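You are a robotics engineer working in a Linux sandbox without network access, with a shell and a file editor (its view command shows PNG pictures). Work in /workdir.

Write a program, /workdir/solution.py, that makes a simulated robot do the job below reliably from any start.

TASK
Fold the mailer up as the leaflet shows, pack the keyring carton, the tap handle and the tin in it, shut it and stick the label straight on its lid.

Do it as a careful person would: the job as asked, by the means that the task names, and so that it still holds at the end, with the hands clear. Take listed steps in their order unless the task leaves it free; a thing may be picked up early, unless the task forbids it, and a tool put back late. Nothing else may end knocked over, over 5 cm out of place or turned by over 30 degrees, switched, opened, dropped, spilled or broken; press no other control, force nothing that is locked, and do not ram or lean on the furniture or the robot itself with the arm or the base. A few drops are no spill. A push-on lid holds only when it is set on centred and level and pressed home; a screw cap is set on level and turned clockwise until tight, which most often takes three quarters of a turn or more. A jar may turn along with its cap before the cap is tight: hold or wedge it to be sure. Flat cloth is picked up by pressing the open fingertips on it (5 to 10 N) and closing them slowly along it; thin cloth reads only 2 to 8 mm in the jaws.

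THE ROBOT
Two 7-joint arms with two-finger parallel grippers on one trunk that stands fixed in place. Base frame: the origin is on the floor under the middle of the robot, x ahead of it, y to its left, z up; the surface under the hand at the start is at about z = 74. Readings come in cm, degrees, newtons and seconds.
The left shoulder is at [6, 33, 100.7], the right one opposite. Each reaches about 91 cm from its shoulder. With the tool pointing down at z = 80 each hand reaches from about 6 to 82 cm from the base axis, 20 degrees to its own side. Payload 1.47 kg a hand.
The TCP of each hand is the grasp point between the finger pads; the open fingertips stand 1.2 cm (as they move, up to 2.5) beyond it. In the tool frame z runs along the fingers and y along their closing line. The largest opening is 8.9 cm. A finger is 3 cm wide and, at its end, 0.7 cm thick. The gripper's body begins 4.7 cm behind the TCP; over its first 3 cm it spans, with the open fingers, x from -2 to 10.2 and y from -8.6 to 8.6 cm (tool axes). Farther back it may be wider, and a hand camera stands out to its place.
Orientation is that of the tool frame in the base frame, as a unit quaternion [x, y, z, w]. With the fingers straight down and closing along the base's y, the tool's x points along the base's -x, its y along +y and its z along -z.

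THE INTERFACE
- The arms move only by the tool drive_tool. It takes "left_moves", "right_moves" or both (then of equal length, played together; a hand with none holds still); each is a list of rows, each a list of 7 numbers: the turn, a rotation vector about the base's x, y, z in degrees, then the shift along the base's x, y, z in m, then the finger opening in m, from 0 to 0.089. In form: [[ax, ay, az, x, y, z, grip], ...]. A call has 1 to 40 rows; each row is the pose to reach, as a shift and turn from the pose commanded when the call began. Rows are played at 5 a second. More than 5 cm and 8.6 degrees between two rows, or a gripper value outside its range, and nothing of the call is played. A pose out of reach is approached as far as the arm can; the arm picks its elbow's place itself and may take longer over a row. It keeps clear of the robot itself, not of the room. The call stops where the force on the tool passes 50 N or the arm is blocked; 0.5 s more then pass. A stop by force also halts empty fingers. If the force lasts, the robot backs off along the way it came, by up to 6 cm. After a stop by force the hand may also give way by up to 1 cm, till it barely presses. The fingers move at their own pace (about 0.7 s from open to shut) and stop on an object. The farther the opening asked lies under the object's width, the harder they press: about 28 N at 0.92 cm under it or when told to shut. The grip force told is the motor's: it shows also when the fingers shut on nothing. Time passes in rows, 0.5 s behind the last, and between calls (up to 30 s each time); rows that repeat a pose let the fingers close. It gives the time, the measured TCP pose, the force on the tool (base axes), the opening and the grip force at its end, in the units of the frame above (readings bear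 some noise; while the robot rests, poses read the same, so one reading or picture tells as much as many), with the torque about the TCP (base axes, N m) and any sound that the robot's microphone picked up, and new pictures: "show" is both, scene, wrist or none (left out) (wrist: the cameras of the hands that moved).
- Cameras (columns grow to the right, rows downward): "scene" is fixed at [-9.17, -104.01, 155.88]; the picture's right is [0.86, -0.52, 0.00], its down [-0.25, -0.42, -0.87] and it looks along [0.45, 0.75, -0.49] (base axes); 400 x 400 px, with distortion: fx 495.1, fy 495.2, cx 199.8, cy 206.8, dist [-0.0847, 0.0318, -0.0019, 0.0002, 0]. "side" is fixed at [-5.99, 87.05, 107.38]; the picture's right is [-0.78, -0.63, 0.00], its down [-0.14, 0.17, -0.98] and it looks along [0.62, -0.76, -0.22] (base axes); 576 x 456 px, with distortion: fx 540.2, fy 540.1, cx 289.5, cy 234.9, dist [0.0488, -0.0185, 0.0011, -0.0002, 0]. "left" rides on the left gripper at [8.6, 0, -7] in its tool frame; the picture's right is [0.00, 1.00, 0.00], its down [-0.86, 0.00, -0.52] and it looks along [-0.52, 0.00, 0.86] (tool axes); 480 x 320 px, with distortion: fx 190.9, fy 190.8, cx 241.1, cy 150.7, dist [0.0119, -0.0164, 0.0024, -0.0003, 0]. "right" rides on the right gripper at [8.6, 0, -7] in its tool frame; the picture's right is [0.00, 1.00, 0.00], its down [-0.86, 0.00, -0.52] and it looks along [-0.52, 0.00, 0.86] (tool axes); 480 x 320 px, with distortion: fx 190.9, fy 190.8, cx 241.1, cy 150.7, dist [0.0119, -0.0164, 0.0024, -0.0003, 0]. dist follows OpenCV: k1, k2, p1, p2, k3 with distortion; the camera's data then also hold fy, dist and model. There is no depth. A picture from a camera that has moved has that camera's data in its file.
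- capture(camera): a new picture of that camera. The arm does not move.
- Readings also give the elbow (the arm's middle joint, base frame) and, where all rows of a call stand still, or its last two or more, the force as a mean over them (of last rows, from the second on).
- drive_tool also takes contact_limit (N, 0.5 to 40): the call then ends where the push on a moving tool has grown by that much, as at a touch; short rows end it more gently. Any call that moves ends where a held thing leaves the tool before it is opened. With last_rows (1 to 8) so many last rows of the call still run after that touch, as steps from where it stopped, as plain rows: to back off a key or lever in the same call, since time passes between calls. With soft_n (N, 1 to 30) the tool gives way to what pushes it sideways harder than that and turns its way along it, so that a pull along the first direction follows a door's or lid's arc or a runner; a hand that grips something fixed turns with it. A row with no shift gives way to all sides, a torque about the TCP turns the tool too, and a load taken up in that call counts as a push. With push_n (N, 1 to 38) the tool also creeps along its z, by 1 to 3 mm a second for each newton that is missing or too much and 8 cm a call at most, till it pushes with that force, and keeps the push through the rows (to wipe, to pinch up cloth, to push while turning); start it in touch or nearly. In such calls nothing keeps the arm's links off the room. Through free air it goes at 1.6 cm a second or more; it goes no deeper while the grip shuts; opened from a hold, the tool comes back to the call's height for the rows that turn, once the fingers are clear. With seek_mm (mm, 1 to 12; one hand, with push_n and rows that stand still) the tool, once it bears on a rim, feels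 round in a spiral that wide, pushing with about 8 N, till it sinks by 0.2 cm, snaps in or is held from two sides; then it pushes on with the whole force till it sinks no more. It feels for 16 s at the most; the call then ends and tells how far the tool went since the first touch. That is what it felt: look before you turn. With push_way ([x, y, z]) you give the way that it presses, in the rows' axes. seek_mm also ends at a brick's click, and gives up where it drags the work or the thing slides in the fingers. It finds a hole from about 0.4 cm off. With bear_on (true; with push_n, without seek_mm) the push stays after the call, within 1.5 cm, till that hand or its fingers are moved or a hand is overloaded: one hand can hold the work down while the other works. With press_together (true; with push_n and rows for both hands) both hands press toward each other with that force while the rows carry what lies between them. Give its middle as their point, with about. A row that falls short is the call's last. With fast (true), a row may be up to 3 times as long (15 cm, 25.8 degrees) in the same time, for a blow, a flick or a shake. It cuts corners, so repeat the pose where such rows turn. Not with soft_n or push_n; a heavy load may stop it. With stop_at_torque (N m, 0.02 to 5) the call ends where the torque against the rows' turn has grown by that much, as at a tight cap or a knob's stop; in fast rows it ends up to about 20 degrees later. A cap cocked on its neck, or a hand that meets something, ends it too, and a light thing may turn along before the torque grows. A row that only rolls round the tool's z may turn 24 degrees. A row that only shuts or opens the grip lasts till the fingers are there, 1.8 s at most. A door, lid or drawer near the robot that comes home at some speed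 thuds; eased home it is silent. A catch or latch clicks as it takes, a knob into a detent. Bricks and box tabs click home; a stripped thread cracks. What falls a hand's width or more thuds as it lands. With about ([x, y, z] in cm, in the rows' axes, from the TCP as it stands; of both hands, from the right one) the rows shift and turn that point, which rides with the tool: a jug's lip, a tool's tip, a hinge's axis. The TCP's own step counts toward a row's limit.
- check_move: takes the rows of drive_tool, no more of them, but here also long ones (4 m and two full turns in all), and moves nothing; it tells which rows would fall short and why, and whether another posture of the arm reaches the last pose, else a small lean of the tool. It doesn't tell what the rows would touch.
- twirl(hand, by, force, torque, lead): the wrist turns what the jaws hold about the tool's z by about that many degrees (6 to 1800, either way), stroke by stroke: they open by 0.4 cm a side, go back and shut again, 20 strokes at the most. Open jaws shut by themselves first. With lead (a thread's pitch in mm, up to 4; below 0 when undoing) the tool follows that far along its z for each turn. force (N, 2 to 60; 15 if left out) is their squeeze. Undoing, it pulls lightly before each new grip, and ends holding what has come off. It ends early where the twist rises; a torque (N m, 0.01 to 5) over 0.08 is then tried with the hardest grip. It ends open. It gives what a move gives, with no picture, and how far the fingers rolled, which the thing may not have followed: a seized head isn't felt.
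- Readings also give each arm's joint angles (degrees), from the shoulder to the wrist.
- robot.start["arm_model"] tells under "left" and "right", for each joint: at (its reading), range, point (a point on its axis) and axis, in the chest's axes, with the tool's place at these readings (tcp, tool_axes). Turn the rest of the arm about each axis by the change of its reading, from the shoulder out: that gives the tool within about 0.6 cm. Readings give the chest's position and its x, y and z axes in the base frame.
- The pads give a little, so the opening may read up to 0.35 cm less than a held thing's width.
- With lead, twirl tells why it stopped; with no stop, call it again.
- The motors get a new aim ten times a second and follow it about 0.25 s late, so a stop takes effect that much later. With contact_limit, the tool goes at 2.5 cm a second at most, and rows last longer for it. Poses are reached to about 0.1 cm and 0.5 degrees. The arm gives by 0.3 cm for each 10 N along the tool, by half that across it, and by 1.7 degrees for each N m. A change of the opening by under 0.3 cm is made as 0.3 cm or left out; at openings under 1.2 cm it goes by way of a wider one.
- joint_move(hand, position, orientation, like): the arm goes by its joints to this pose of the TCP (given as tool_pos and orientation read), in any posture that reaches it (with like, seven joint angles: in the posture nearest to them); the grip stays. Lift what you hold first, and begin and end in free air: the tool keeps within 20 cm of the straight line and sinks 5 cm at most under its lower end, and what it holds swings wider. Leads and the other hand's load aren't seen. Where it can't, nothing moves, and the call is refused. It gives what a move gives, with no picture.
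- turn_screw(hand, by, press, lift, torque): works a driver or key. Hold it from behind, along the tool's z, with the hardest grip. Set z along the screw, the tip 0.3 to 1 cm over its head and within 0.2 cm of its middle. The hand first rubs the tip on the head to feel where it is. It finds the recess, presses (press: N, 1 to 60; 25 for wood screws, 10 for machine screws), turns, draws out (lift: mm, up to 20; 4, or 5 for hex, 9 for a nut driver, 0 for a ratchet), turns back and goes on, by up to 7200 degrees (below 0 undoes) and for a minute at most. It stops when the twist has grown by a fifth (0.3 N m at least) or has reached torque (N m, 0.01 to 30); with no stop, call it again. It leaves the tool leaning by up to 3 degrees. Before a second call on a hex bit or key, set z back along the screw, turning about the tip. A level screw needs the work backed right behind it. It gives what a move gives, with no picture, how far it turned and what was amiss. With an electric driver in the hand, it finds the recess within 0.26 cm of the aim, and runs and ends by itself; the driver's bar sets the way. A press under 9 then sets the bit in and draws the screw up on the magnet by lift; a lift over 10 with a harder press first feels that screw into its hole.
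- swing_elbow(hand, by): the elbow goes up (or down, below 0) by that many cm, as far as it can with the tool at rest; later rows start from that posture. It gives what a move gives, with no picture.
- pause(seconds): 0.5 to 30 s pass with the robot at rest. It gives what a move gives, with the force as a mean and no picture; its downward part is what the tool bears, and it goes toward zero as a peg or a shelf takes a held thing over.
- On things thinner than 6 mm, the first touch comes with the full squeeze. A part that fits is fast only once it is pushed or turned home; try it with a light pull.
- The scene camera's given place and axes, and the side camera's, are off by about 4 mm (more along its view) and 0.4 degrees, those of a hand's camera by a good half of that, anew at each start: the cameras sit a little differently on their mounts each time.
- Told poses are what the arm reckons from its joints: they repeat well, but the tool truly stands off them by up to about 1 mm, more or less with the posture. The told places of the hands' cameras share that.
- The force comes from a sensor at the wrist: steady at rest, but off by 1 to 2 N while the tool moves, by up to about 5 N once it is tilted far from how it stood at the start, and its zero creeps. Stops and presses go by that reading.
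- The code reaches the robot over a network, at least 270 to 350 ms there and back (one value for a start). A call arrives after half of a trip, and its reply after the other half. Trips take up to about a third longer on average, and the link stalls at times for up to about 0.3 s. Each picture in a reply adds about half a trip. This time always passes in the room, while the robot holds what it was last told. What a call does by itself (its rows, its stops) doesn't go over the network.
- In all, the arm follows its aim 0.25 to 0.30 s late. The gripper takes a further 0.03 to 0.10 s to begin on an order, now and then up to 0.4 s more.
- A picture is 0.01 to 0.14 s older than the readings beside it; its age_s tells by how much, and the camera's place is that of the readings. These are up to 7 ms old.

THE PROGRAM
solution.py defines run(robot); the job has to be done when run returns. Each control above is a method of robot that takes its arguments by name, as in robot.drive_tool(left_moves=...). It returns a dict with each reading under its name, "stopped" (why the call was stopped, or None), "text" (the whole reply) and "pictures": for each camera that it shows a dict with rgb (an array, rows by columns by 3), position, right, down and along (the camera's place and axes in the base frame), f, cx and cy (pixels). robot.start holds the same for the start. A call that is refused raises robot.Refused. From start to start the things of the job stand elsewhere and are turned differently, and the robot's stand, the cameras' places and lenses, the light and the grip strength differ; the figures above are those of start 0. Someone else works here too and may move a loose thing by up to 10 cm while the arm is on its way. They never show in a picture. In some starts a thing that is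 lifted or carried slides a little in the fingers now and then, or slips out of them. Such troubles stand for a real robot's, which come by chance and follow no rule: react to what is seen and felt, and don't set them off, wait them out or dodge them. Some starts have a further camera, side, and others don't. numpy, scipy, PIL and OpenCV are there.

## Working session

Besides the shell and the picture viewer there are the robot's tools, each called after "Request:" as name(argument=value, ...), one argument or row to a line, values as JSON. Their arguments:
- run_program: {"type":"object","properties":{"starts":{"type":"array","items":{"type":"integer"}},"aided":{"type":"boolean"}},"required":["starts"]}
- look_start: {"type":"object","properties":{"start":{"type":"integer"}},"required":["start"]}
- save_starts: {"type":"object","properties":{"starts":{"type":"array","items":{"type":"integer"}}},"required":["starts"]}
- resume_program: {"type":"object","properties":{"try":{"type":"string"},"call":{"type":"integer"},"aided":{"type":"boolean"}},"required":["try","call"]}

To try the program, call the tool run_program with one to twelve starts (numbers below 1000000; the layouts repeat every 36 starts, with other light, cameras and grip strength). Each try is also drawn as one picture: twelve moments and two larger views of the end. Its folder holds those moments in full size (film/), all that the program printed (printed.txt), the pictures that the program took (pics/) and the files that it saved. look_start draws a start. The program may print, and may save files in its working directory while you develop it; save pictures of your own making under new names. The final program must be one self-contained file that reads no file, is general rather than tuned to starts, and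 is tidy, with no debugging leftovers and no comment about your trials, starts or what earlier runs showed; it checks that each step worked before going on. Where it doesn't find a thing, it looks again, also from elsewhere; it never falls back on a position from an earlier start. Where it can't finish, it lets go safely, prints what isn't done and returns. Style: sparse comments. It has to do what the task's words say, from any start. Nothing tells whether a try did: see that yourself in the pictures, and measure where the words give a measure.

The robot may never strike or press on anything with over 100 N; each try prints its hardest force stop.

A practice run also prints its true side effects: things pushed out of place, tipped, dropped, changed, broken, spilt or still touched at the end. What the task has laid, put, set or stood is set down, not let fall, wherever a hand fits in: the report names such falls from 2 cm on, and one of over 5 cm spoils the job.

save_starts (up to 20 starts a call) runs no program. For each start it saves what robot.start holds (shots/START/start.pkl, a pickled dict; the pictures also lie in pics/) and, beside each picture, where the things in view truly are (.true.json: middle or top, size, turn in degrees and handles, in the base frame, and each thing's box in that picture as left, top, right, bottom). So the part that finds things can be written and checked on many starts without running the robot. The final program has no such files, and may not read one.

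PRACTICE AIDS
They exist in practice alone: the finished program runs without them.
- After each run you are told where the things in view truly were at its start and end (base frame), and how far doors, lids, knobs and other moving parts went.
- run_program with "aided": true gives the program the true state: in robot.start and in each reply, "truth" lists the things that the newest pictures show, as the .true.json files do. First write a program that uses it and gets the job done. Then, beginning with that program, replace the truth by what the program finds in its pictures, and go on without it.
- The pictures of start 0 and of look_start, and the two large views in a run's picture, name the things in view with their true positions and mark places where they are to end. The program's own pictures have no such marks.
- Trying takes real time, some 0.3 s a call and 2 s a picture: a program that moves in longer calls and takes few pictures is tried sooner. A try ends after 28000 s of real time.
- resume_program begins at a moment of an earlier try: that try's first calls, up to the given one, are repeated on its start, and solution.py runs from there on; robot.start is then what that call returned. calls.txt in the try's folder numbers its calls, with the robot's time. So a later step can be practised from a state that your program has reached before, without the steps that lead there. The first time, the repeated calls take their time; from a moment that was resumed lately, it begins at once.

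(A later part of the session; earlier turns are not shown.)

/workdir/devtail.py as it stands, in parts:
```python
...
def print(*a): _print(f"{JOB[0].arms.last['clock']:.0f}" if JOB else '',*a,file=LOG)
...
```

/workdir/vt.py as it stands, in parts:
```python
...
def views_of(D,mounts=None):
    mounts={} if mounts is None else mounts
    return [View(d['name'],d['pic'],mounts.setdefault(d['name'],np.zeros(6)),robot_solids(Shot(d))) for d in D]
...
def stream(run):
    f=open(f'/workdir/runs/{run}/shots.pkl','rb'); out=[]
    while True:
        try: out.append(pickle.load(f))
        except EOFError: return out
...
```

```bash
cd /workdir && cat src/e_moves.py
```

```text
from d_eyes import *
from b_arms import *


# Each stage below moves hand s of the arms A about the frame B. In a rehearsal the senses read NaN.

def bounded(value, low, high): return float(np.clip(np.nan_to_num(value), low, high))


def press(A, s, at, force, depth=0.67):
    """Presses down with that force; at(h) is the pose at the height h over the surface."""
    A.go(s, [at(6), at(1.5), at(0.6)], dwell=1)
    A.tare(s)
    A.go(s, [at(-depth)], step=0.25, dwell=1)
    felt = A.force(s)[2]
    if felt < 2:
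        raise Trouble('there was nothing to press on')
    A.go(s, [A.shifted(s, -UP * bounded((force - felt) * depth / max(felt, 12 * depth), 0.2 - depth, 1))], dwell=1)


def slide(A, paths, force):
    """Presses on a thing with the shut fingers of one hand or both, and takes it along the hands' paths."""
    for s, path in paths.items():
        away = path[:, :2] - SHOULDER[s]
        F, R = Frame(path[0], bearing(away[0] + away[-1]), path[0, 2]), tool(s, 0, 180, ramp(norm(away).max(), 35, 78, 5, 35))
        press(A, s, lambda h: F.tip([0, 0, h], R, x=-1.5), force, force / 24)
    A.together({s: [A.shifted(s, point - path[0]) for point in (*path[1:], path[-1])] for s, path in paths.items()},
               push_n=force, push_way=[0, 0, -1])
    for s in paths:
        A.go(s, [A.shifted(s, 3.5 * UP)])


def hold_base(A, B, s):
    press(A, s, lambda h: B.tip([0, -s * 0.5, CARD + h], tool(s, 45, 90), 4, x=-1.5), 25)


def hold_side(A, B, s):
    press(A, s, lambda h: B.tip([0, s * 18.5, CARD + h], tool(s, 50, 90), 7, x=-1.5), 25)


def hold_front(A, B, s):
    def at(d, grip, out=0, down=0): return B.tip([-HALF_U - out, s * (3.3 + d * sin(45)), 5.2 + d * cos(45) - down], tool(s, 45, 90), grip)
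    A.go(s, [at(6, 5, 1), at(0, 5, 1), at(0, 2, 0.2), at(0, 0)], dwell=3)
    if not_within(A.opening(s), 0.12, 1):
        raise Trouble('the front wall is not between the fingers')
    A.go(s, [at(0, 0, 0, 0.5)], dwell=1)


def hold_wall(A, B, s):
    """The fingers are nearly shut before they come level with the packed things."""
    def at(d, grip, out=0): return B.tip([-1.6 - out, s * 8.98, 4.7 + d], tool(s, 0, 0, 20), grip)
    A.go(s, [at(6, 4, 1), at(3.5, 4), at(1.6, 4), at(1.6, 4), at(1.6, 1.7)], dwell=3)
    A.go(s, [at(0, 1.7), at(0, 0)], step=0.6, dwell=3)
    if not_within(A.opening(s), 0.3, 1.6):
        raise Trouble('the side wall is not between the fingers')
    A.go(s, [at(-0.4, 0)], dwell=1)


def pry(A, B, s, spot, way, along, R, grip, push, lift):
    """One finger raises the card's edge by friction, then the other, still low, takes it over.

    Returns the hand's tilt and pose(shift, lean, yaw) for the low finger, the shift counted from the edge as it lay.
    """
    spot, way, along = (np.array([*p, 0.0]) for p in (spot, way, along))
    span, forward = grip + 0.4, B.R.apply(way)
    x, y = np.copysign(1.5, R.apply([1, 0, 0]) @ way), np.copysign(span / 2, -R.apply([0, 1, 0]) @ along)
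    tilt, behind = np.degrees(np.arcsin(lift / span)), -way * span * sin(4)

    def pose(shift, lean, yaw=-4):
        turn = Rot.from_rotvec(np.cross(along, way) * np.radians(yaw)) * Rot.from_rotvec(np.cross(along, UP) * np.radians(lean))
        return B.tip(spot + shift, turn * R, grip, x, y)

    def first(h, gap=0, lean=-1): return pose(behind - way * gap + UP * h, lean, 4)
    A.go(s, [first(4, 0.8), first(1.5, 0.8), first(0.6, 0.8)], dwell=1)
    A.tare(s)
    A.go(s, [first(-0.13, 0.8)], step=0.25, dwell=2)
    sink = bounded((4 - A.force(s)[2]) / 25, -0.15, 0.2)
    A.go(s, [A.shifted(s, -UP * sink)], dwell=7, push_n=push + 1, push_way=forward.tolist())
    spot = spot + B.R.inv().apply(A.pose(s)[0] - first(0)[0])
    A.go(s, [first(0.28)], dwell=1)
    spot = spot + way * bounded((push + A.force(s) @ forward) / 17, -0.2, 0.35)
    A.go(s, [first(0.28), first(0.28), first(0.38, 0, tilt)], turn=4)
    A.go(s, [pose(UP * 0.38, tilt, 0), pose(UP * 0.38, tilt)])
    return tilt, pose


def lift_front(A, B, s):
    tilt, pose = pry(A, B, s, (-HALF_U - WALL, s * 2), (1, 0), (0, -s), tool(s), 3.6, 9, 0.8)
    def arc(a, back=0): return pose(np.array([WALL * (1 - cos(a)) + ramp(a, 20, 45, 0.05, -0.2) - back, 0, WALL * sin(a) - 0.4]), tilt)
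    A.go(s, [arc(a) for a in range(10, 66, 5)], dwell=2)
    A.go(s, [arc(50, 0.5), arc(35, 0.5), arc(25, 1.5)])


def lift_back(A, B, s):
    """Raises the back wall by the front edge of the lid's wing."""
    r, slant = 15.28, 18.7
    tilt, pose = pry(A, B, s, (HALF_U + r, s * 9.9), -ray(s * slant), s * ray(90 + s * slant), tool(s, 0, slant), 2.6, 5.5, 0.9)

    def arc(a, back=0):
        shift = np.array([r * (cos(a) - 1) + back, 0, r * sin(a) - 0.5 - ramp(a, 55, 80, 0, 1)])
        return pose(shift, ramp(a, 10, 45, tilt, -45), ramp(a, 10, 60, -4, -slant))
    A.go(s, [arc(a) for a in np.arange(5, 71, 2.5)], dwell=2)
    A.go(s, [arc(a, 0.5) for a in range(60, 29, -10)] + [arc(25, 2)])


def behind_wing(B, s, a, back=0):
    lap = ramp(a, 55, 80, 1.5, 2.5) * cos(45)
    r = 15.2 - lap * (a > 90)
    p = [HALF_U + r * cos(a) + 0.14 * sin(a) + back, s * (10 - lap), r * sin(a) - lap * (a <= 90)]
    return B.tip(p, rz(s * ramp(a, 20, 70, 12, 0)) * tool(s, 45), x=1.5)


def fold_back(A, B, s):
    """A crease keeps little more than half of a bend, so the wall goes nearly flat to stand upright afterwards."""
    def low(a, r=6): return B.tip([HALF_U + r * cos(a) + 0.14 * sin(a), s * 5, 0.44 + r * sin(a) - 0.14 * cos(a)], tool(s, 30), x=1.5)
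    start = int(np.clip(B.angles['back'] - 12, 15, 60))
    A.go(s, [behind_wing(B, s, start, 2)] + [behind_wing(B, s, a) for a in range(start + 3, 133, 5)] + [behind_wing(B, s, 135)])
    A.go(s, [low(133, 10), low(135, 7)] + [low(a) for a in (140, 145, 150, 155, 160, 164, 166, 168, 170, 172)], dwell=30)
    A.go(s, [low(135, 7), low(133, 10)] + [behind_wing(B, s, a) for a in range(130, 69, -10)])


def square_back(A, B, s):
    start = min(B.angles['back'] - 15, 62)
    A.go(s, [behind_wing(B, s, start, 1)] + [behind_wing(B, s, a) for a in np.linspace(start + 2, 99, 8)], dwell=6)
    A.go(s, [behind_wing(B, s, a) for a in (95, 85, 75)] + [behind_wing(B, s, 68, 1)])


def fold_front(A, B, s):
    def at(a, back=0):
        r = WALL - 1.2 * (a > 90)
        p = [-HALF_U - r * cos(a) - 0.14 * sin(a) - back, s * 3, 0.14 + r * sin(a) - 0.14 * cos(a) - 1.2 * (a <= 90)]
        return B.tip(p, tool(s, 0, 0, ramp(a, 90, 130, 0, 10)), x=-1.5)
    A.go(s, [at(15, 1.5)] + [at(a) for a in range(15, 136, 5)], dwell=8)
    A.go(s, [at(a) for a in range(125, 59, -10)] + [at(60, 1.5)])


def fold_back_ear(A, B, s):
    def at(u, v, h, swing, lean): return B.tip([HALF_U + u, s * (EAR_V + v), h], rz(s * swing) * tool(s, lean, 90))
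    behind = ramp(B.angles['back ear', s], -35, 10, 4.8, 2.8) + ramp(B.angles['back'], 60, 90, 1.2, 0)
    A.go(s, [at(behind, 7, 4.6, -8, 54), at(behind, 3.5, 2.1, -8, 54)])
    A.go(s, [at(0, 3.5, 2.1, -8, 54), at(-1.8, 3.2, 2.1, 8, 55), at(-3, 2.6, 2.1, 35, 56), at(-3.7, 1.2, 2.4, 48, 51),
             at(-3.7, -1, 2.6, 54, 49), at(-2.9, -2.8, 2.6, 59, 49), at(-1.3, -3.4, 2.3, 62, 51)], step=1.2, dwell=5)
    A.go(s, [at(-4, -3.4, 3.5, 58, 49), at(-6, -2.5, 6, 50, 47), at(-8, -1, 11, 30, 42)], step=2)


def fold_front_ear(A, B, s):
    def at(u, v, h=2.4): return B.tip([-HALF_U - u, s * (EAR_V + v), h], tool(s, 25, 0, 5))
    A.go(s, [at(5.5, 3.6, 9), at(5.5, 3.6)])
    A.go(s, [at(*p) for p in ((1, 3.6), (-1, 3.3), (-2.6, 2.4), (-3.2, 0.6), (-3.5, -1.2), (-3.6, -2.6), (-3.2, -3.4), (-2.4, -3.5))], step=1.1, dwell=3)
    A.go(s, [at(-3.8, -3.2, 3), at(-4.2, -2.8, 6), at(-4.2, -1.5, 9)], step=2)


def side_point(outer, roll, r=INNER):
    """(out, up) from the side's crease to the underside of its inner wall, r along it."""
    return OUTER * ray(outer) + TOP * ray(outer + min(0.7 * roll, 90)) + r * ray(outer + roll) + 0.14 * ray(outer + roll - 90) + [0, 0.14]


def side_bends(B, s): return B.angles['outer', s], B.angles['top', s] + B.angles['inner', s]
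def side_raised(B, s): return side_point(*side_bends(B, s))[1] > 3.2


def lift_side(A, B, s):
    full = OUTER + TOP + INNER
    tilt, pose = pry(A, B, s, (1.5, s * (HALF_V + full)), (0, -s), (-1, 0), tool(s, 0, 90), 3.6, 7, 0.8)

    def arc(outer, roll, lean=tilt, yaw=-4):
        out, up = side_point(outer, roll)
        return pose(np.array([0, s * (out - full), up - 0.3]), lean, yaw)
    A.go(s, [arc(*bend) for bend in ((2, 5), (3, 9), (4, 14), (6, 22), (10, 30), (16, 36))], step=0.8)
    A.go(s, [arc(18, 36, -28), arc(18, 36, -28, 0), arc(18, 36, -28, 4)])
    A.go(s, [on_side(B, s, 30, 38, grip=3.6, u=-0.5, pitch=22), on_side(B, s, 42, 40, grip=2.5, u=-1.2, pitch=18)], step=1.2)


def on_side(B, s, outer, roll, back=0, grip=0, u=-1.4, pitch=16):
    """The fingers push the side's edge, later its face; they turn their broad side to it as it comes up."""
    turn = ramp(outer, 47, 90, 90, 0)
    out, up = side_point(outer, roll) - [0, 2.5] if outer + roll < 90 else side_point(outer, roll, 4.1)
    return B.tip([u, s * (HALF_V + out + back + 1.5 * sin(turn) + 0.4 * cos(turn)), up], tool(s, 0, turn, pitch), grip)


def roll_side(A, B, s):
    """Stands the outer wall up and lays the inner wall over the box."""
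    outer, roll = side_bends(B, s)
    if side_raised(B, s):
        bends = np.linspace((min(outer, 47), roll), (47, max(roll, 42)), 5)
        A.go(s, [on_side(B, s, *bends[0], 2)] + [on_side(B, s, *bend) for bend in bends], step=1.2)
    roll = max(roll, 42)
    A.go(s, [on_side(B, s, a, roll) for a in (52, 62, 72)] + [on_side(B, s, 82, roll, u=-1.2, pitch=13)], step=1.2)
    A.go(s, [on_side(B, s, 90, a, u=-1, pitch=8) for a in np.linspace(roll, 92, 6)], step=1, dwell=2)
    A.go(s, [side_jaw(B, s, *side_point(90, 82, 4.1), grip) for grip in (0, 1.5, 3, 4.5, 6, 7.2)], step=1.5, dwell=3)
    A.go(s, [side_jaw(B, s, -4.5, h, grip) for h, grip in ((5.5, 7.2), (5.5, 7.2), (5.2, 6))], step=0.8)


def side_jaw(B, s, v, h, grip, finger=-1, lean=0):
    """The inner (-1) or the outer finger at (v, h) from the side's crease."""
    return B.tip([-0.6, s * (HALF_V + v), h], tool(s, lean, 0, 7), grip, y=s * finger * grip / 2)


def right_side(A, B, s):
    """Stands a rolled side up again that has sprung back. Pressed too soon, its inner wall would catch on the ears."""
    def at(outer, gap, r, tilt=24): return side_jaw(B, s, *(r * ray(outer) + gap * ray(outer - 90)), 5.2, 1, min(90 - outer + tilt, 56))
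    outer = float(np.clip(side_bends(B, s)[0], 35, 90))
    A.go(s, [at(outer, 1, r) for r in (11, 8, 6.5, 5.7)], step=1.5)
    A.go(s, [at(a, 0.25, 5.6) for a in np.linspace(outer, 90, 8)], step=1, dwell=1)
    A.go(s, [at(90, 0.25, 5.6, tilt) for tilt in (16, 8, 0)], turn=4)


def close_side(A, B, s):
    """Pinches the inner wall down against the outer, low, where its tab has to slide over the base."""
    A.go(s, [side_jaw(B, s, *place) for place in ((-4.5, 4.8, 5), (-4.3, 4, 4.5), (-3.9, 2.8, 4.1), (-3.4, 1.9, 3.6), (-2.8, 1.4, 3))], step=0.8, dwell=1)
    A.go(s, [side_jaw(B, s, 0.14, 1.3, grip, 1) for grip in (2.5, 2, 1.5)])
    for _ in range(5):
        A.go(s, [(*side_jaw(B, s, 0.14, 1.3, 1, 1)[:2], 0)], dwell=6)
        if not A.opening(s) > 1.1:
            break
    if A.opening(s) < 0.6:
        raise Trouble('the side is not between the fingers')
    A.go(s, [A.shifted(s, 0, 2.5), A.shifted(s, 0, 2.5), A.shifted(s, UP * 8, 2.5)])


def seat_side(A, B, s):
    def at(h): return B.tip([-0.6, s * 8.6, h], tool(s, 0, 35))
    A.go(s, [at(9), at(9), at(7.8)])
    A.go(s, [at(6)], step=0.3, dwell=2)
    A.go(s, [A.shifted(s, 3 * UP)])


def over_item(F, item, h, spare=None):
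    """The hand holds the item h over the table; with spare, its fingers are that much wider than the item."""
    return *F.tip([0, 0, h + 0.6], tool(1, 0, 0, item.pitch), item.width)[:2], item.width + (spare or -item.squeeze)


def pick_up(A, F, s, item):
    A.go(s, [over_item(F, item, 6, 2), over_item(F, item, 2, 2)])
    if not A.go(s, [over_item(F, item, 0, 2)], step=0.7, contact_limit=6):
        raise Trouble(f'a finger came down on something by the {item.name}')
    A.go(s, [over_item(F, item, 0, 0.3), over_item(F, item, 0)], dwell=3)
    if not_within(A.opening(s) - item.width, 0.4 - item.squeeze, 0.5):
        raise Trouble(f'the {item.name} is not between the fingers')
    A.loaded = True
    A.go(s, [over_item(F, item, 2.5)], step=1.3)


def bring(A, B, s, item, F):
    """Carries the item low over the table to the box's side, and turns it as it is to lie."""
    u, v, _ = B.local(F.o)
    stops = [Frame(B.at([min(u, 16), max(v, 28), 0]), F.yaw), Frame(B.at([0, 28, 0]), F.yaw), Frame(B.at([0, 28, 0]), B.yaw + item.turn)]
    A.go(s, [over_item(G, item, 2.5) for G in stops], step=2.5, turn=7)


def over_box(B, item, u, v, h, spare=None):
    return *B.tip([item.u + u, v, h + 0.6], tool(1, 0, item.turn, item.pitch or 14), item.width)[:2], item.width + (spare or -item.squeeze)


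def stow(A, B, s, item, floor, slid=(0, 0)):
    """Lifts the item over the wall and sets it down on what lies in the box."""
    def at(u, v, *rest): return over_box(B, item, u - slid[0], v - slid[1], *rest)
    A.go(s, [at(-3, 18, 2.8), at(-3, 18, 8.4), at(-0.7, 0, 8.4)], step=2.5)
    for u in (0, 0.6, -0.6):
        A.go(s, [at(u - 0.3, 0, 7.8)])
        A.go(s, [at(u, 0, 5.5), at(u, 0, floor - 0.8)], step=0.6, contact_limit=4)
        if not A.pose(s)[0][2] > at(u, 0, floor + 1)[0][2]:
            break
        A.go(s, [at(u - 0.3, 0, 8.4)])
    else:
        raise Trouble(f'the {item.name} does not go down into the box')
    A.loaded = False
    A.go(s, [A.shifted(s, 0, item.width + 0.5)], dwell=2)
    A.go(s, [at(u - 0.8, 0, floor + 6, 0.5), at(u - 2, 0, floor + 11, 0.5)])


def put_back(A, B, s, item, F):
    u, v, _ = B.local(A.cmd[s][0])
    if abs(v) < 16:
        A.go(s, [over_box(B, item, *p) for p in ((u - item.u, v, 8.4), (-3, 18, 8.4), (-3, 18, 2.8))], step=2.5)
    A.go(s, [over_item(F, item, 2.5)], step=2.5)
    A.go(s, [over_item(F, item, -0.5)], step=0.6, contact_limit=4)
    A.loaded = False
    A.go(s, [A.shifted(s, 0, item.width + 2)], dwell=2)


def fold_wing(A, B, s):
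    def at(u, v, swing, h=11.8): return B.tip([HALF_U + u, s * (8.22 + v), h], rz(s * swing) * tool(s, 48, 90))
    A.go(s, [at(3, 8, -8, 14), at(3, 4.8, -8)])
    A.go(s, [at(0, 4.8, -8), at(-2.5, 4.4, 8), at(-4.2, 3.2, 30), at(-5, 1.2, 45), at(-4.7, -1.5, 55), at(-3.5, -3.4, 62), at(-1.6, -4.3, 66)], step=1.2, dwell=8)
    A.go(s, [at(-4.5, -4, 62), at(-7, -2.5, 55, 13), at(-8, 0, 38, 16)], step=2)


def fold_flap(A, B, s):
    """Takes the upright flap loosely between the fingers, from the side, and rolls it forward."""
    def at(a, grip, out=0):
        r = 3.6 + out * cos(75)
        p = [HALF_U - 0.4 - r * sin(a), s * (4.5 + out * sin(75)), CARD / 2 + WALL + LID + r * cos(a)]
        return B.tip(p, ry(-a) * tool(s, 75, 270), grip)
    A.go(s, [at(0, 5, 5), at(0, 5), at(0, 1.5), at(0, 0.7)], dwell=2)
    A.go(s, [at(a, 0.7) for a in range(8, 97, 8)], dwell=5)
    A.go(s, [at(85, 0.7), at(70, 0.7), at(55, 0.7), at(55, 3), at(55, 3), at(55, 3, 4)])


def lid_point(lid, r, gap=0):
    """(u, h) of a point r along the lid, on its outer side."""
    return np.array([HALF_U, CARD / 2 + WALL]) + r * ray(90 + lid) + gap * ray(lid)


def limp(B): return B.angles['lid'] > 14


def on_flap(B, s, lid, flap, up=0):
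    """The flap's edge lies under the shut fingers at first; later their corner pushes its face."""
    lap = 3.3 if limp(B) else 2.3
    u, h = lid_point(lid, LID) + FLAP * ray(90 + lid + flap) + 0.14 * ray(lid + flap) - lap * ray(90 + max(lid + flap, 94))
    return B.tip([u, -s * 2.6, h + up], tool(s, 12, 0, 4), x=-1.5)


def on_lid(B, s, lid, gap=0, r=5.5):
    u, h = lid_point(lid, r, 0.15 + 0.3 * sin(lid) + gap)
    return B.tip([u, s * ramp(r, 0, 5.5, 2.8, 4.5), h], rz(-s * 14) * tool(s, 55, 0, -18), x=1.5)


def tuck_flap(A, B, s):
    """Hand s bends the flap under while the other lowers the lid. Their pushes cancel, so the box stays in place.

    A lid that was bent before comes down by itself; then the other hand stands behind the box meanwhile.
    """
    lid, flap = B.angles['lid'], B.angles['flap']
    def behind(gap): return on_lid(B, -s, 0, gap, -2.8) if limp(B) else on_lid(B, -s, lid, gap + 0.8)
    A.go(-s, [backed(behind(2.5), 5), behind(2.5), behind(0.3)])
    A.go(s, [on_flap(B, s, lid, flap, 4), on_flap(B, s, lid, flap, 1.5)], dwell=1)
    A.tare(s)
    bent = min(lid + 10, 48)
    A.go(s, [on_flap(B, s, *bend) for bend in np.linspace((lid, flap), (bent, 106), 7)], step=1.2)
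    if norm(A.force(s)) < 1.2:
        raise Trouble('the finger has missed the flap')
    lids = np.linspace(bent, 64, 18)
    rows = {s: [on_flap(B, s, angle, min(106 + 2.4 * k, 128, 179 - angle)) for k, angle in enumerate(lids)]}
    if limp(B):
        A.together(rows)
        A.go(s, [on_flap(B, s, 62, 119, -2.2)], step=0.4)
        A.go(-s, [behind(1.2), on_lid(B, -s, 0, 1.2, 4), on_lid(B, -s, 45, 1.5)], step=3)
        A.go(-s, [on_lid(B, -s, angle) for angle in (50, 57, 64)], step=0.7)
    else:
        A.together(rows | {-s: [on_lid(B, -s, angle, max(1.6 - 0.4 * k, 0)) for k, angle in enumerate(lids)]})
    A.go(s, [A.shifted(s, B.R.apply(d)) for d in ([-1, 0, 0.3], [-2, s, 2], [-5, s * 8, 7])], step=1.5)


def press_lid(A, B, s):
    A.go(s, [on_lid(B, s, angle) for angle in np.linspace(max(B.angles['lid'], 52) + 4, 96, 7)], step=0.6, dwell=5, contact_limit=38)
    A.go(s, [A.shifted(s, 4 * UP)])


def label_grip(F, swing, slope, v=0, h=0, grip=0, u=0):
    """The right hand lies on its side and holds the label's near right corner."""
    return F.tip([u - 0.1 - 3 * cos(swing), v - 2.6, h], rx(-slope) * rz(-swing) * tool(-1, 90, 180), grip, x=-1.5)


def peel_label(A, F, s, swing):
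    def at(*place): return label_grip(F, swing, *place)
    A.go(s, [at(30, -8, 8, 2.4, -8 * sin(swing)), at(14, -6, 1.5, 2.4, -6 * sin(swing)), at(14, 0, 0.1, 2.4)], dwell=1)
    A.go(s, [at(14, 0, 0.1, 1), at(14, 0, 0.1)], dwell=3)
    A.go(s, [at(*p) for p in ((25, 0.1, 0.5), (35, 0.3, 1), (45, 0.7, 1.8), (45, 1.4, 3), (45, 2.2, 4.4), (45, 2.5, 7))], step=0.4, turn=3)
    A.go(s, [at(45, 0, 12, 0, -3)])


def lay_label(A, F, s, swing):
    def at(*place): return label_grip(F, swing, *place)
    A.go(s, [at(45, 1.5, 12), at(45, 1.5, 8)], step=3, turn=6, dwell=2)
    A.go(s, [at(*p) for p in ((45, 1.8, 5.5), (45, 1.4, 4.5), (43, 0.8, 3.2), (40, 0.4, 2.2), (36, 0.2, 1.5), (33, 0.15, 1.1))], step=0.5, dwell=1)


def pin_label(A, F, s):
    A.go(s, [F.tip([0, v, h], tool(s, 40, 270), x=1.5) for v, h in ((6, 5), (2.5, 1.5))])
    A.go(s, [F.tip([0, 2.5, h], tool(s, 40, 270), x=1.5) for h in (0.5, -0.5)], step=1, dwell=2)


def leave_label(A, F, s, swing):
    def at(*place): return label_grip(F, swing, *place)
    A.go(s, [at(33, 0.42, 1.52, 1.4)], dwell=3)
    A.go(s, [at(33, 0.45 - d, 1.5 + 0.1 * d, 1.4, -0.3 * d) for d in (0.7, 1.5, 3, 6)], step=0.7)


def smooth_label(A, F, s):
    """Presses the label down, from the end that is stuck on to the other."""
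    for v in (3.4, 1.7, 0, -1.7, -3.4):
        A.go(s, [F.tip([0, v, h], tool(s), 0) for h in (2.5, 1.2, 0.5, 0.15, -0.2, -0.5, -0.5, -0.5, 2.5)])
```

```bash
cd /workdir && cat t11.py; python3 t11.py 070_start196 655 720
```

```text
from vt import *
run=sys.argv[1]; t0,t1=float(sys.argv[2]),float(sys.argv[3])
D=[d for d in stream(run) if isinstance(d,dict) and t0<=d['clock']<=t1]
ims=[]
for d in D[:12]:
    v=views_of([d])[0]; B=Box(d['state'])
    ims.append(text(zoom(v,B.at([-1,0,13]),size=float(sys.argv[4]) if len(sys.argv)>4 else 14,px=380),f"{d['name']} {d['clock']:.0f} {d['tag']}"))
sheet(ims,4)
```

View /tmp/m.png

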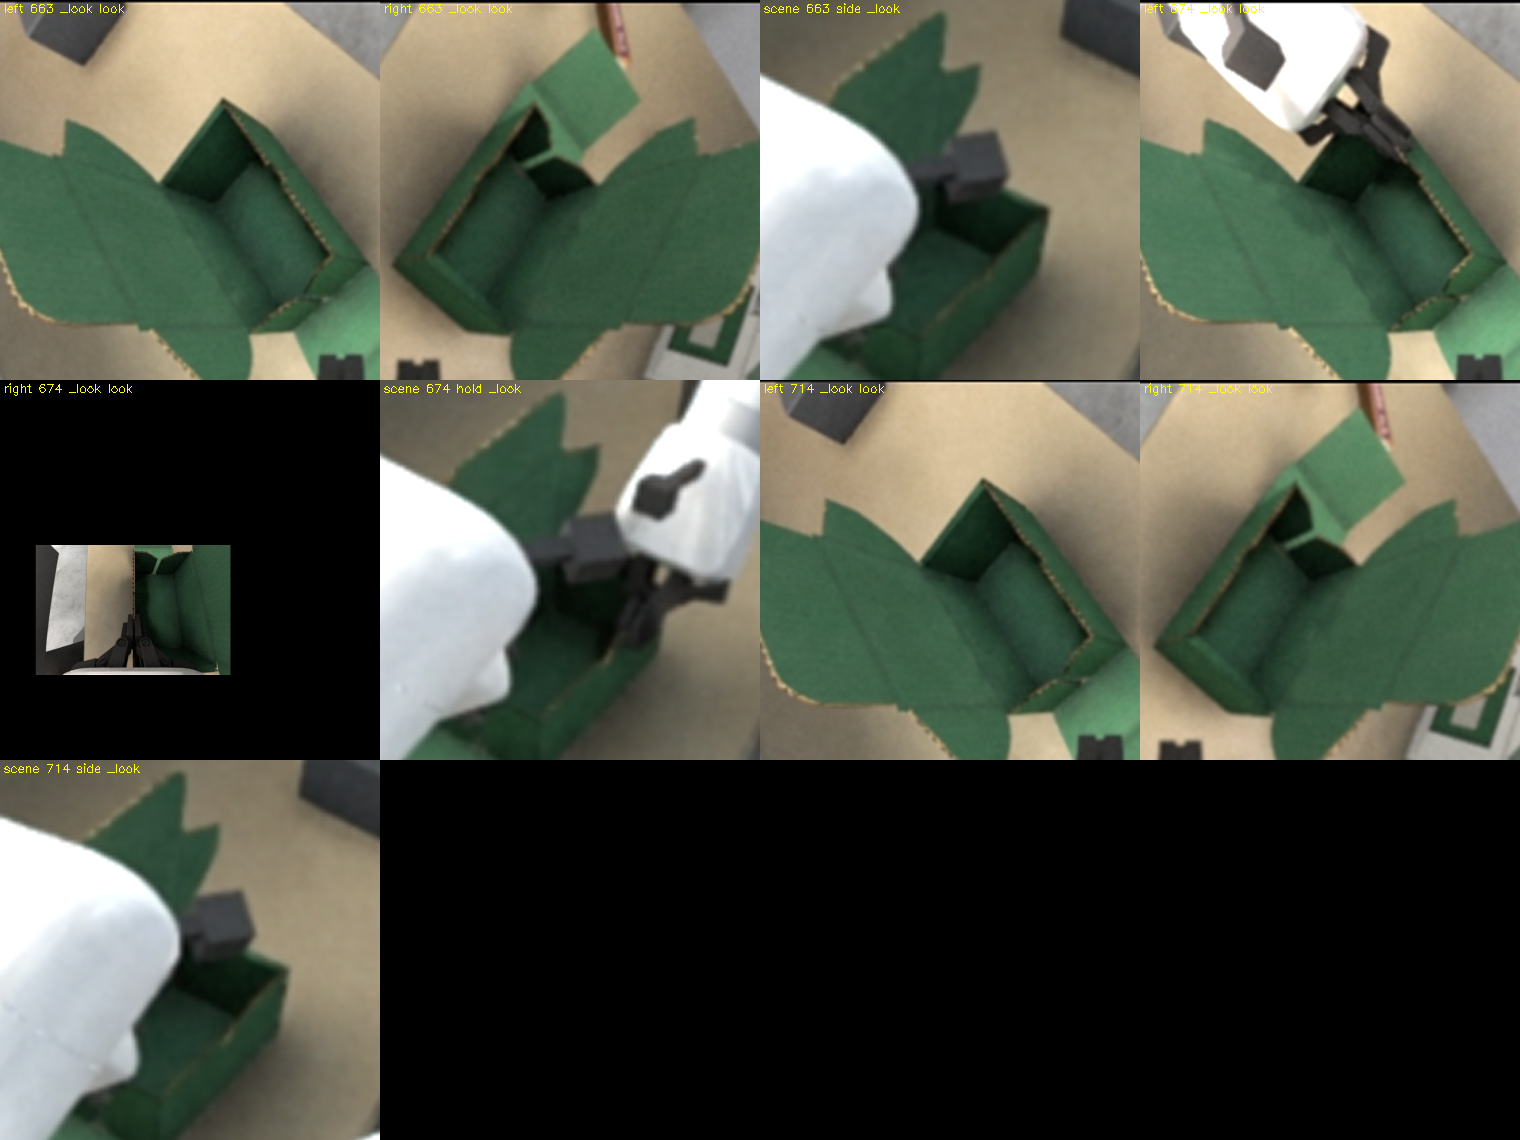

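```bash
cd /workdir && grep -nE ' (60[0-9]|61[0-3])\.' runs/070_start196/calls.txt | head -12; ls *.py | tr '\n' ' '; for r in 070_start180 070_start181 070_start183 070_start197 070_start204 070_start209 070_start210 070_start211 070_start215 070_start189; do grep -hE 'roll_side|lift_side' runs/$r/log.txt | cut -c1-90 | awk '{printf "%s | ", $0} NR%2==0{print ""}'; done
```

```text
289:289 600.6 s drive_tool
290:290 609.5 s drive_tool
291:291 609.8 s capture
292:292 610.2 s capture
293:293 611.4 s capture
arm.py build.py core.py crop.py dev.py devtail.py ed.py exp.py exp2.py fake.py fake2.py fold.py g0.py geo.py kin0.py kin1.py kin2.py kin3.py kin4.py lay.py leaf.py mkjob.py model.py mont.py p.py solution.py summ.py t1.py t10.py t11.py t12.py t13.py t14.py t15.py t16.py t17.py t18.py t19.py t2.py t20.py t21.py t22.py t23.py t3.py t4.py t5.py t6.py t7.py t8.py t9.py t9_.py ta.py top.py vis.py vt.py 558   lift_side R -1,0,0 0,-1,4 -1,-3,6 0,0,0 -1,-5,0 -1,-5,0 1,-2,1 2,-2,0 0,-1,0 | 568   roll_side R 0,0,0 1,0,2 -1,0,1 1,0,1 | 
650   lift_side L 0,0,0 -1,0,5 -1,8,6 0,6,0 0,5,0 0,4,0 -1,2,0 0,2,1 0,2,1 | 660   roll_side L 0,0,1 0,0,2 0,0,1 0,0,2 | 
532   lift_side L -1,0,1 -2,1,8 0,8,4 0,5,0 -1,7,0 0,5,0 0,2,0 1,2,1 0,1,0 | 543   roll_side L 0,0,0 0,0,1 0,0,0 0,0,1 | 
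628   lift_side R 0,0,0 -2,-3,7 -1,-7,5 0,-5,0 0,-4,0 0,-3,0 0,-2,0 1,-2,1 0,-1,0 | 638   roll_side R 0,0,0 0,1,2 -1,0,1 0,1,1 | 
519   lift_side R 0,0,0 -1,-1,6 -1,-6,6 0,-5,0 0,-4,0 0,-4,0 1,-2,0 0,-2,1 0,-1,0 | 529   roll_side R 0,-1,1 0,0,2 -1,0,1 0,0,2 | 
631   lift_side L 1,0,0 -2,0,5 -1,7,6 0,6,0 0,5,0 -1,4,0 0,2,0 0,2,1 0,2,1 | 642   roll_side L -1,0,1 -1,0,2 0,0,1 0,0,1 | 
750   lift_side R 0,1,0 -1,-3,5 -2,-8,6 -1,-7,2 0,-5,0 0,-4,0 0,-2,0 1,-3,1 0,-1,0 | 758   roll_side R 0,-1,0 0,0,1 -1,0,1 0,0,3 | 
864   lift_side L 0,-1,2 -1,0,8 0,8,4 1,6,0 1,6,0 1,5,0 1,3,0 0,1,1 0,1,0 | 874   roll_side L 0,0,0 1,0,1 0,0,1 1,0,1 | 
432   lift_side R 0,0,0 -2,-1,8 -1,-7,4 0,-6,0 0,-4,0 0,-5,0 1,-2,0 0,-2,1 0,-1,0 | 441   roll_side R 0,-1,0 1,0,1 0,0,1 0,0,2 | 
540   lift_side L 0,0,0 -2,1,5 -1,8,7 0,6,0 0,6,0 0,4,0 0,3,1 0,2,0 0,1,0 | 548   roll_side L 0,1,0 1,0,1 0,0,0 -1,-1,1 | 
550   lift_side L 0,0,0 -2,1,8 -1,8,4 0,6,0 0,6,0 0,4,0 0,2,0 0,2,0 0,1,0 | 559   roll_side L 0,0,0 0,0,2 0,0,1 0,0,2 | 
670   lift_side R 0,-1,-1 -2,-3,8 0,-4,4 0,-3,0 0,-3,0 0,-3,0 0,-3,1 1,-2,0 1,-1,0 | 680   roll_side R 0,-1,0 1,0,2 0,0,1 0,0,2 | 
510   lift_side R 0,0,0 -1,-1,7 -1,-7,6 1,-6,0 0,-5,1 1,-4,0 0,-3,1 1,-2,1 0,-1,1 | 520   roll_side R 0,-1,1 0,0,2 0,0,1 0,0,2 | 
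608   lift_side L 0,0,0 -2,3,11 -1,7,7 0,6,2 0,3,0 0,3,0 1,3,1 0,2,1 0,1,0 | 616   roll_side L 0,0,0 1,0,2 0,0,1 0,0,2 | 
580   lift_side R 0,0,0 -1,-1,7 0,-7,6 0,-6,0 -1,-6,0 1,-4,0 1,-2,0 0,-2,2 0,-1,1 | 588   roll_side R -1,-1,1 0,0,2 0,0,1 0,0,2 | 
674   lift_side L 0,0,0 -3,1,8 -1,7,6 0,5,0 0,4,0 0,3,0 0,2,0 0,2,1 0,2,1 | 682   roll_side L 0,1,1 0,0,2 0,0,1 -1,0,2 | 
597   lift_side R 0,0,0 -2,0,7 -1,-7,5 1,-6,0 0,-5,0 1,-6,0 0,-1,0 1,-1,0 1,-2,0 | 604   roll_side R 0,0,0 1,0,1 0,0,1 0,0,2 | 
694   lift_side L 0,0,0 -1,1,7 -1,7,6 0,5,0 0,4,0 0,4,0 -1,2,1 1,2,1 0,1,0 | 705   roll_side L 0,0,0 1,0,2 0,0,1 0,0,2 | 
647   lift_side R 0,1,0 -1,-1,6 -1,-6,6 0,-5,2 -1,-4,-1 1,-4,0 0,-2,0 1,-2,0 0,-1,0 | 655   roll_side R 0,-1,0 0,0,1 0,0,1 1,0,1 | 
745   lift_side L 0,0,-1 -1,1,6 0,7,6 2,6,0 0,6,1 1,4,0 1,2,1 1,2,2 1,1,1 | 755   roll_side L 1,1,1 1,0,2 0,0,1 0,0,2 | 
```

```bash
cd /workdir && cat > t24.py <<'EOF'
from vt import *
import os
rows=[]
for run in sorted(os.listdir('runs')):
    if run[:3] not in ('065','068','069','070'): continue
    D=[d for d in stream(run) if isinstance(d,dict)][:5]
    out=[]
    for d in D[2:5]:
        rgb=d['pic']['rgb'].astype(float); v=views_of([d])[0]
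        card=(v.tint>8)&(rgb[...,1]-rgb[...,2]>8); card=cv2.erode(card.astype(np.uint8),np.ones((7,7)))>0
        c=np.median(rgb[card],0) if card.sum()>50 else np.zeros(3)
        if d['name']!='scene':
            w=np.median(rgb[308:,180:300].reshape(-1,3),0); k=np.median(rgb[285:292,200:280].reshape(-1,3),0)
        else:
            m=cv2.erode((v.robot<900).astype(np.uint8),np.ones((9,9)))>0; p=rgb[m]; p=p[(p.sum(1)>np.percentile(p.sum(1),50))&(p.max(1)<250)]; w=np.median(p,0)
        out.append(f"{d['name'][0]} w{w[1]:3.0f} {w[0]/w[1]:.2f},{w[2]/w[1]:.2f} c{c[1]:3.0f} {c[0]/c[1]:.2f},{c[2]/c[1]:.2f} ={c[0]/c[1]/(w[0]/w[1]):.2f}")
    print(run.replace('start','').ljust(8),' | '.join(out))
EOF
python3 t24.py
```

```text
065_10   l w160 1.05,0.91 c142 0.65,0.79 =0.62 | r w215 1.06,1.07 c130 0.69,0.81 =0.66 | s w223 1.07,1.00 c123 0.71,0.76 =0.66
065_11   l w 70 0.99,0.99 c109 0.65,0.72 =0.66 | r w214 1.03,0.97 c101 0.67,0.73 =0.65 | s w222 1.01,0.98 c134 0.65,0.74 =0.64
065_12   l w244 1.02,0.98 c125 0.68,0.73 =0.67 | r w239 1.00,1.01 c132 0.67,0.77 =0.67 | s w230 1.02,1.00 c 97 0.66,0.75 =0.65
065_13   l w255 0.99,1.00 c144 0.65,0.76 =0.65 | r w230 0.97,1.01 c135 0.63,0.76 =0.65 | s w229 1.05,0.98 c120 0.69,0.72 =0.66
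065_15   l w254 1.00,1.00 c120 0.68,0.79 =0.68 | r w212 1.00,1.01 c107 0.64,0.78 =0.64 | s w204 0.89,1.10 c127 0.57,0.84 =0.64
065_18   l w221 1.03,0.92 c130 0.68,0.68 =0.66 | r w241 1.04,0.94 c131 0.69,0.68 =0.67 | s w209 1.00,0.94 c135 0.67,0.70 =0.67
065_19   l w213 1.03,0.97 c 95 0.68,0.72 =0.67 | r w237 1.02,0.97 c108 0.67,0.72 =0.65 | s w227 1.00,1.00 c104 0.65,0.75 =0.66
065_2    l w197 1.04,0.95 c132 0.69,0.71 =0.67 | r w255 1.00,1.00 c158 0.67,0.72 =0.67 | s w207 1.04,0.96 c125 0.68,0.70 =0.65
065_4    l w248 0.98,1.00 c114 0.65,0.75 =0.66 | r w207 1.00,0.98 c121 0.64,0.74 =0.64 | s w216 1.00,0.99 c124 0.65,0.74 =0.65
065_5    l w162 1.07,0.91 c 81 0.68,0.69 =0.64 | r w230 1.01,0.97 c 87 0.66,0.72 =0.65 | s w182 1.01,0.97 c 92 0.66,0.73 =0.66
065_6    l w190 0.98,1.04 c 99 0.66,0.76 =0.67 | r w234 0.98,1.01 c 98 0.65,0.76 =0.66 | s w241 1.01,1.00 c 78 0.73,0.78 =0.72
065_8    l w200 1.03,0.94 c137 0.69,0.71 =0.67 | r w215 1.06,0.93 c135 0.70,0.70 =0.66 | s w220 1.01,0.95 c125 0.66,0.71 =0.66
068_13   l w255 0.99,1.00 c144 0.64,0.76 =0.65 | r w230 0.96,1.01 c135 0.63,0.76 =0.66 | s w228 1.05,0.98 c120 0.69,0.72 =0.66
068_16   l w255 0.99,0.99 c106 0.66,0.77 =0.67 | r w197 1.00,1.04 c132 0.65,0.80 =0.65 | s w208 1.00,1.02 c120 0.67,0.79 =0.66
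068_17   l w199 1.05,0.94 c 94 0.70,0.69 =0.67 | r w230 1.03,0.95 c120 0.70,0.68 =0.68 | s w203 1.06,0.94 c113 0.71,0.70 =0.67
068_18   l w222 1.03,0.92 c130 0.68,0.68 =0.67 | r w242 1.04,0.94 c132 0.70,0.68 =0.67 | s w210 1.00,0.94 c135 0.67,0.70 =0.67
068_2    l w199 1.03,0.95 c132 0.69,0.71 =0.67 | r w255 1.00,1.00 c160 0.67,0.71 =0.67 | s w208 1.04,0.95 c125 0.68,0.70 =0.65
068_20   l w240 1.01,0.98 c124 0.67,0.73 =0.66 | r w218 1.02,1.00 c122 0.66,0.75 =0.65 | s w216 1.00,1.00 c133 0.65,0.74 =0.65
068_21   l w 70 1.07,0.94 c158 0.70,0.73 =0.66 | r w255 1.00,1.00 c147 0.67,0.73 =0.67 | s w223 1.04,0.96 c113 0.69,0.72 =0.66
068_22   l w221 1.03,0.98 c143 0.70,0.74 =0.68 | r w160 1.07,0.85 c143 0.66,0.76 =0.61 | s w241 1.00,1.00 c110 0.66,0.75 =0.66
068_23   l w255 1.00,1.00 c103 0.67,0.76 =0.67 | r w202 1.00,1.02 c 94 0.65,0.78 =0.65 | s wnan nan,nan c103 0.67,0.75 =nan
068_25   l w191 0.99,0.99 c 79 0.65,0.72 =0.65 | r w255 1.00,1.00 c129 0.67,0.74 =0.67 | s w205 1.01,1.00 c115 0.66,0.75 =0.65
068_26   l w225 1.03,0.91 c106 0.68,0.67 =0.66 | r w160 0.99,0.95 c124 0.65,0.73 =0.65 | s w184 1.06,0.95 c133 0.70,0.70 =0.66
068_9    l w255 1.00,1.00 c129 0.69,0.68 =0.69 | r w255 1.00,1.00 c172 0.70,0.69 =0.70 | s w218 1.03,0.94 c108 0.69,0.69 =0.67
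069_14   l w254 1.00,1.00 c141 0.70,0.72 =0.69 | r w228 1.08,0.92 c160 0.72,0.70 =0.67 | s w211 1.02,0.97 c125 0.67,0.73 =0.66
069_26   l w222 1.03,0.91 c103 0.68,0.67 =0.66 | r w159 0.99,0.95 c125 0.65,0.73 =0.66 | s w183 1.07,0.95 c133 0.70,0.69 =0.66
069_27   l w255 1.00,1.00 c100 0.69,0.72 =0.69 | r w212 0.99,0.99 c 97 0.65,0.74 =0.66 | s w203 1.05,0.95 c 99 0.70,0.72 =0.66
069_28   l w255 1.00,1.00 c128 0.69,0.73 =0.69 | r w229 1.07,0.93 c132 0.70,0.70 =0.66 | s w215 1.06,0.95 c123 0.72,0.71 =0.68
069_29   l w255 1.00,1.00 c142 0.73,0.75 =0.73 | r w201 1.03,0.96 c131 0.67,0.73 =0.65 | s w246 1.01,1.01 c109 0.66,0.80 =0.66
069_31   l w255 1.00,1.00 c130 0.68,0.74 =0.68 | r w254 1.00,1.00 c145 0.68,0.74 =0.67 | s w204 1.00,1.02 c122 0.66,0.77 =0.65
069_32   l w241 1.04,0.96 c 90 0.70,0.71 =0.67 | r w171 1.05,0.96 c 92 0.68,0.72 =0.65 | s w173 1.05,0.96 c 98 0.67,0.73 =0.64
069_33   l w 80 1.06,0.86 c102 0.66,0.75 =0.62 | r w253 1.00,0.98 c117 0.78,0.71 =0.77 | s wnan nan,nan c 97 0.66,0.75 =nan
069_34   l w 71 0.99,0.97 c170 0.66,0.74 =0.67 | r w208 1.00,1.00 c125 0.62,0.74 =0.63 | s w213 0.98,1.03 c147 0.63,0.80 =0.65
069_35   l w150 1.05,0.94 c122 0.70,0.70 =0.66 | r w247 1.02,0.96 c144 0.67,0.72 =0.66 | s w206 1.01,0.97 c100 0.68,0.72 =0.67
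069_7    l w223 1.01,0.99 c103 0.70,0.72 =0.69 | r w207 1.05,1.00 c118 0.69,0.75 =0.66 | s w221 1.03,1.00 c135 0.68,0.74 =0.66
069_9    l w255 1.00,1.00 c129 0.69,0.68 =0.69 | r w255 1.00,1.00 c172 0.70,0.69 =0.70 | s w218 1.03,0.94 c108 0.69,0.69 =0.67
070_180  l w230 1.01,0.97 c138 0.70,0.75 =0.70 | r w200 1.01,0.94 c140 0.66,0.72 =0.65 | s w231 1.07,0.95 c105 0.71,0.70 =0.67
070_181  l w238 1.00,1.00 c129 0.67,0.76 =0.67 | r w255 1.00,1.00 c152 0.66,0.74 =0.66 | s w233 0.99,1.01 c108 0.64,0.75 =0.65
070_183  l w248 1.01,0.97 c113 0.68,0.72 =0.68 | r w255 1.00,1.00 c133 0.70,0.71 =0.70 | s w222 1.06,0.93 c109 0.72,0.68 =0.68
070_189  l w216 0.98,0.98 c 99 0.64,0.72 =0.65 | r w218 1.00,0.98 c100 0.66,0.71 =0.66 | s w229 0.99,0.98 c102 0.65,0.74 =0.65
070_194  l w239 0.99,1.00 c108 0.69,0.74 =0.69 | r w221 1.15,0.90 c104 0.82,0.66 =0.71 | s w211 1.06,0.96 c 97 0.71,0.72 =0.67
070_196  l w253 1.00,1.00 c 98 0.67,0.74 =0.67 | r w232 1.02,0.97 c 96 0.68,0.73 =0.66 | s w194 0.98,1.01 c101 0.64,0.76 =0.65
070_197  l w254 0.99,1.00 c 94 0.66,0.77 =0.66 | r w195 1.00,1.02 c107 0.65,0.78 =0.65 | s w195 1.03,0.99 c104 0.66,0.75 =0.65
070_204  l w254 1.00,0.99 c134 0.68,0.70 =0.68 | r w 67 1.12,0.90 c151 0.72,0.70 =0.64 | s w249 1.00,1.00 c127 0.66,0.72 =0.66
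070_209  l w255 1.00,1.00 c106 0.73,0.67 =0.73 | r w140 1.04,0.91 c100 0.66,0.69 =0.64 | s w177 1.02,0.95 c103 0.67,0.71 =0.66
070_210  l w255 1.00,1.00 c145 0.66,0.75 =0.66 | r w255 1.00,1.00 c150 0.67,0.75 =0.67 | s w203 1.03,0.98 c116 0.67,0.73 =0.65
070_211  l w255 1.00,1.00 c 87 0.71,0.69 =0.71 | r w 69 1.08,0.86 c 99 0.68,0.70 =0.63 | s w199 1.05,0.94 c 93 0.71,0.70 =0.68
070_215  l w239 1.03,0.97 c 99 0.70,0.72 =0.68 | r w 77 1.04,0.95 c122 0.66,0.74 =0.64 | s w204 0.99,1.00 c108 0.66,0.74 =0.67
numpy/_core/fromnumeric.py:3860: RuntimeWarning: Mean of empty slice.
  return _methods._mean(a, axis=axis, dtype=dtype,
numpy/_core/_methods.py:136: RuntimeWarning: invalid value encountered in divide
  ret = um.true_divide(
```

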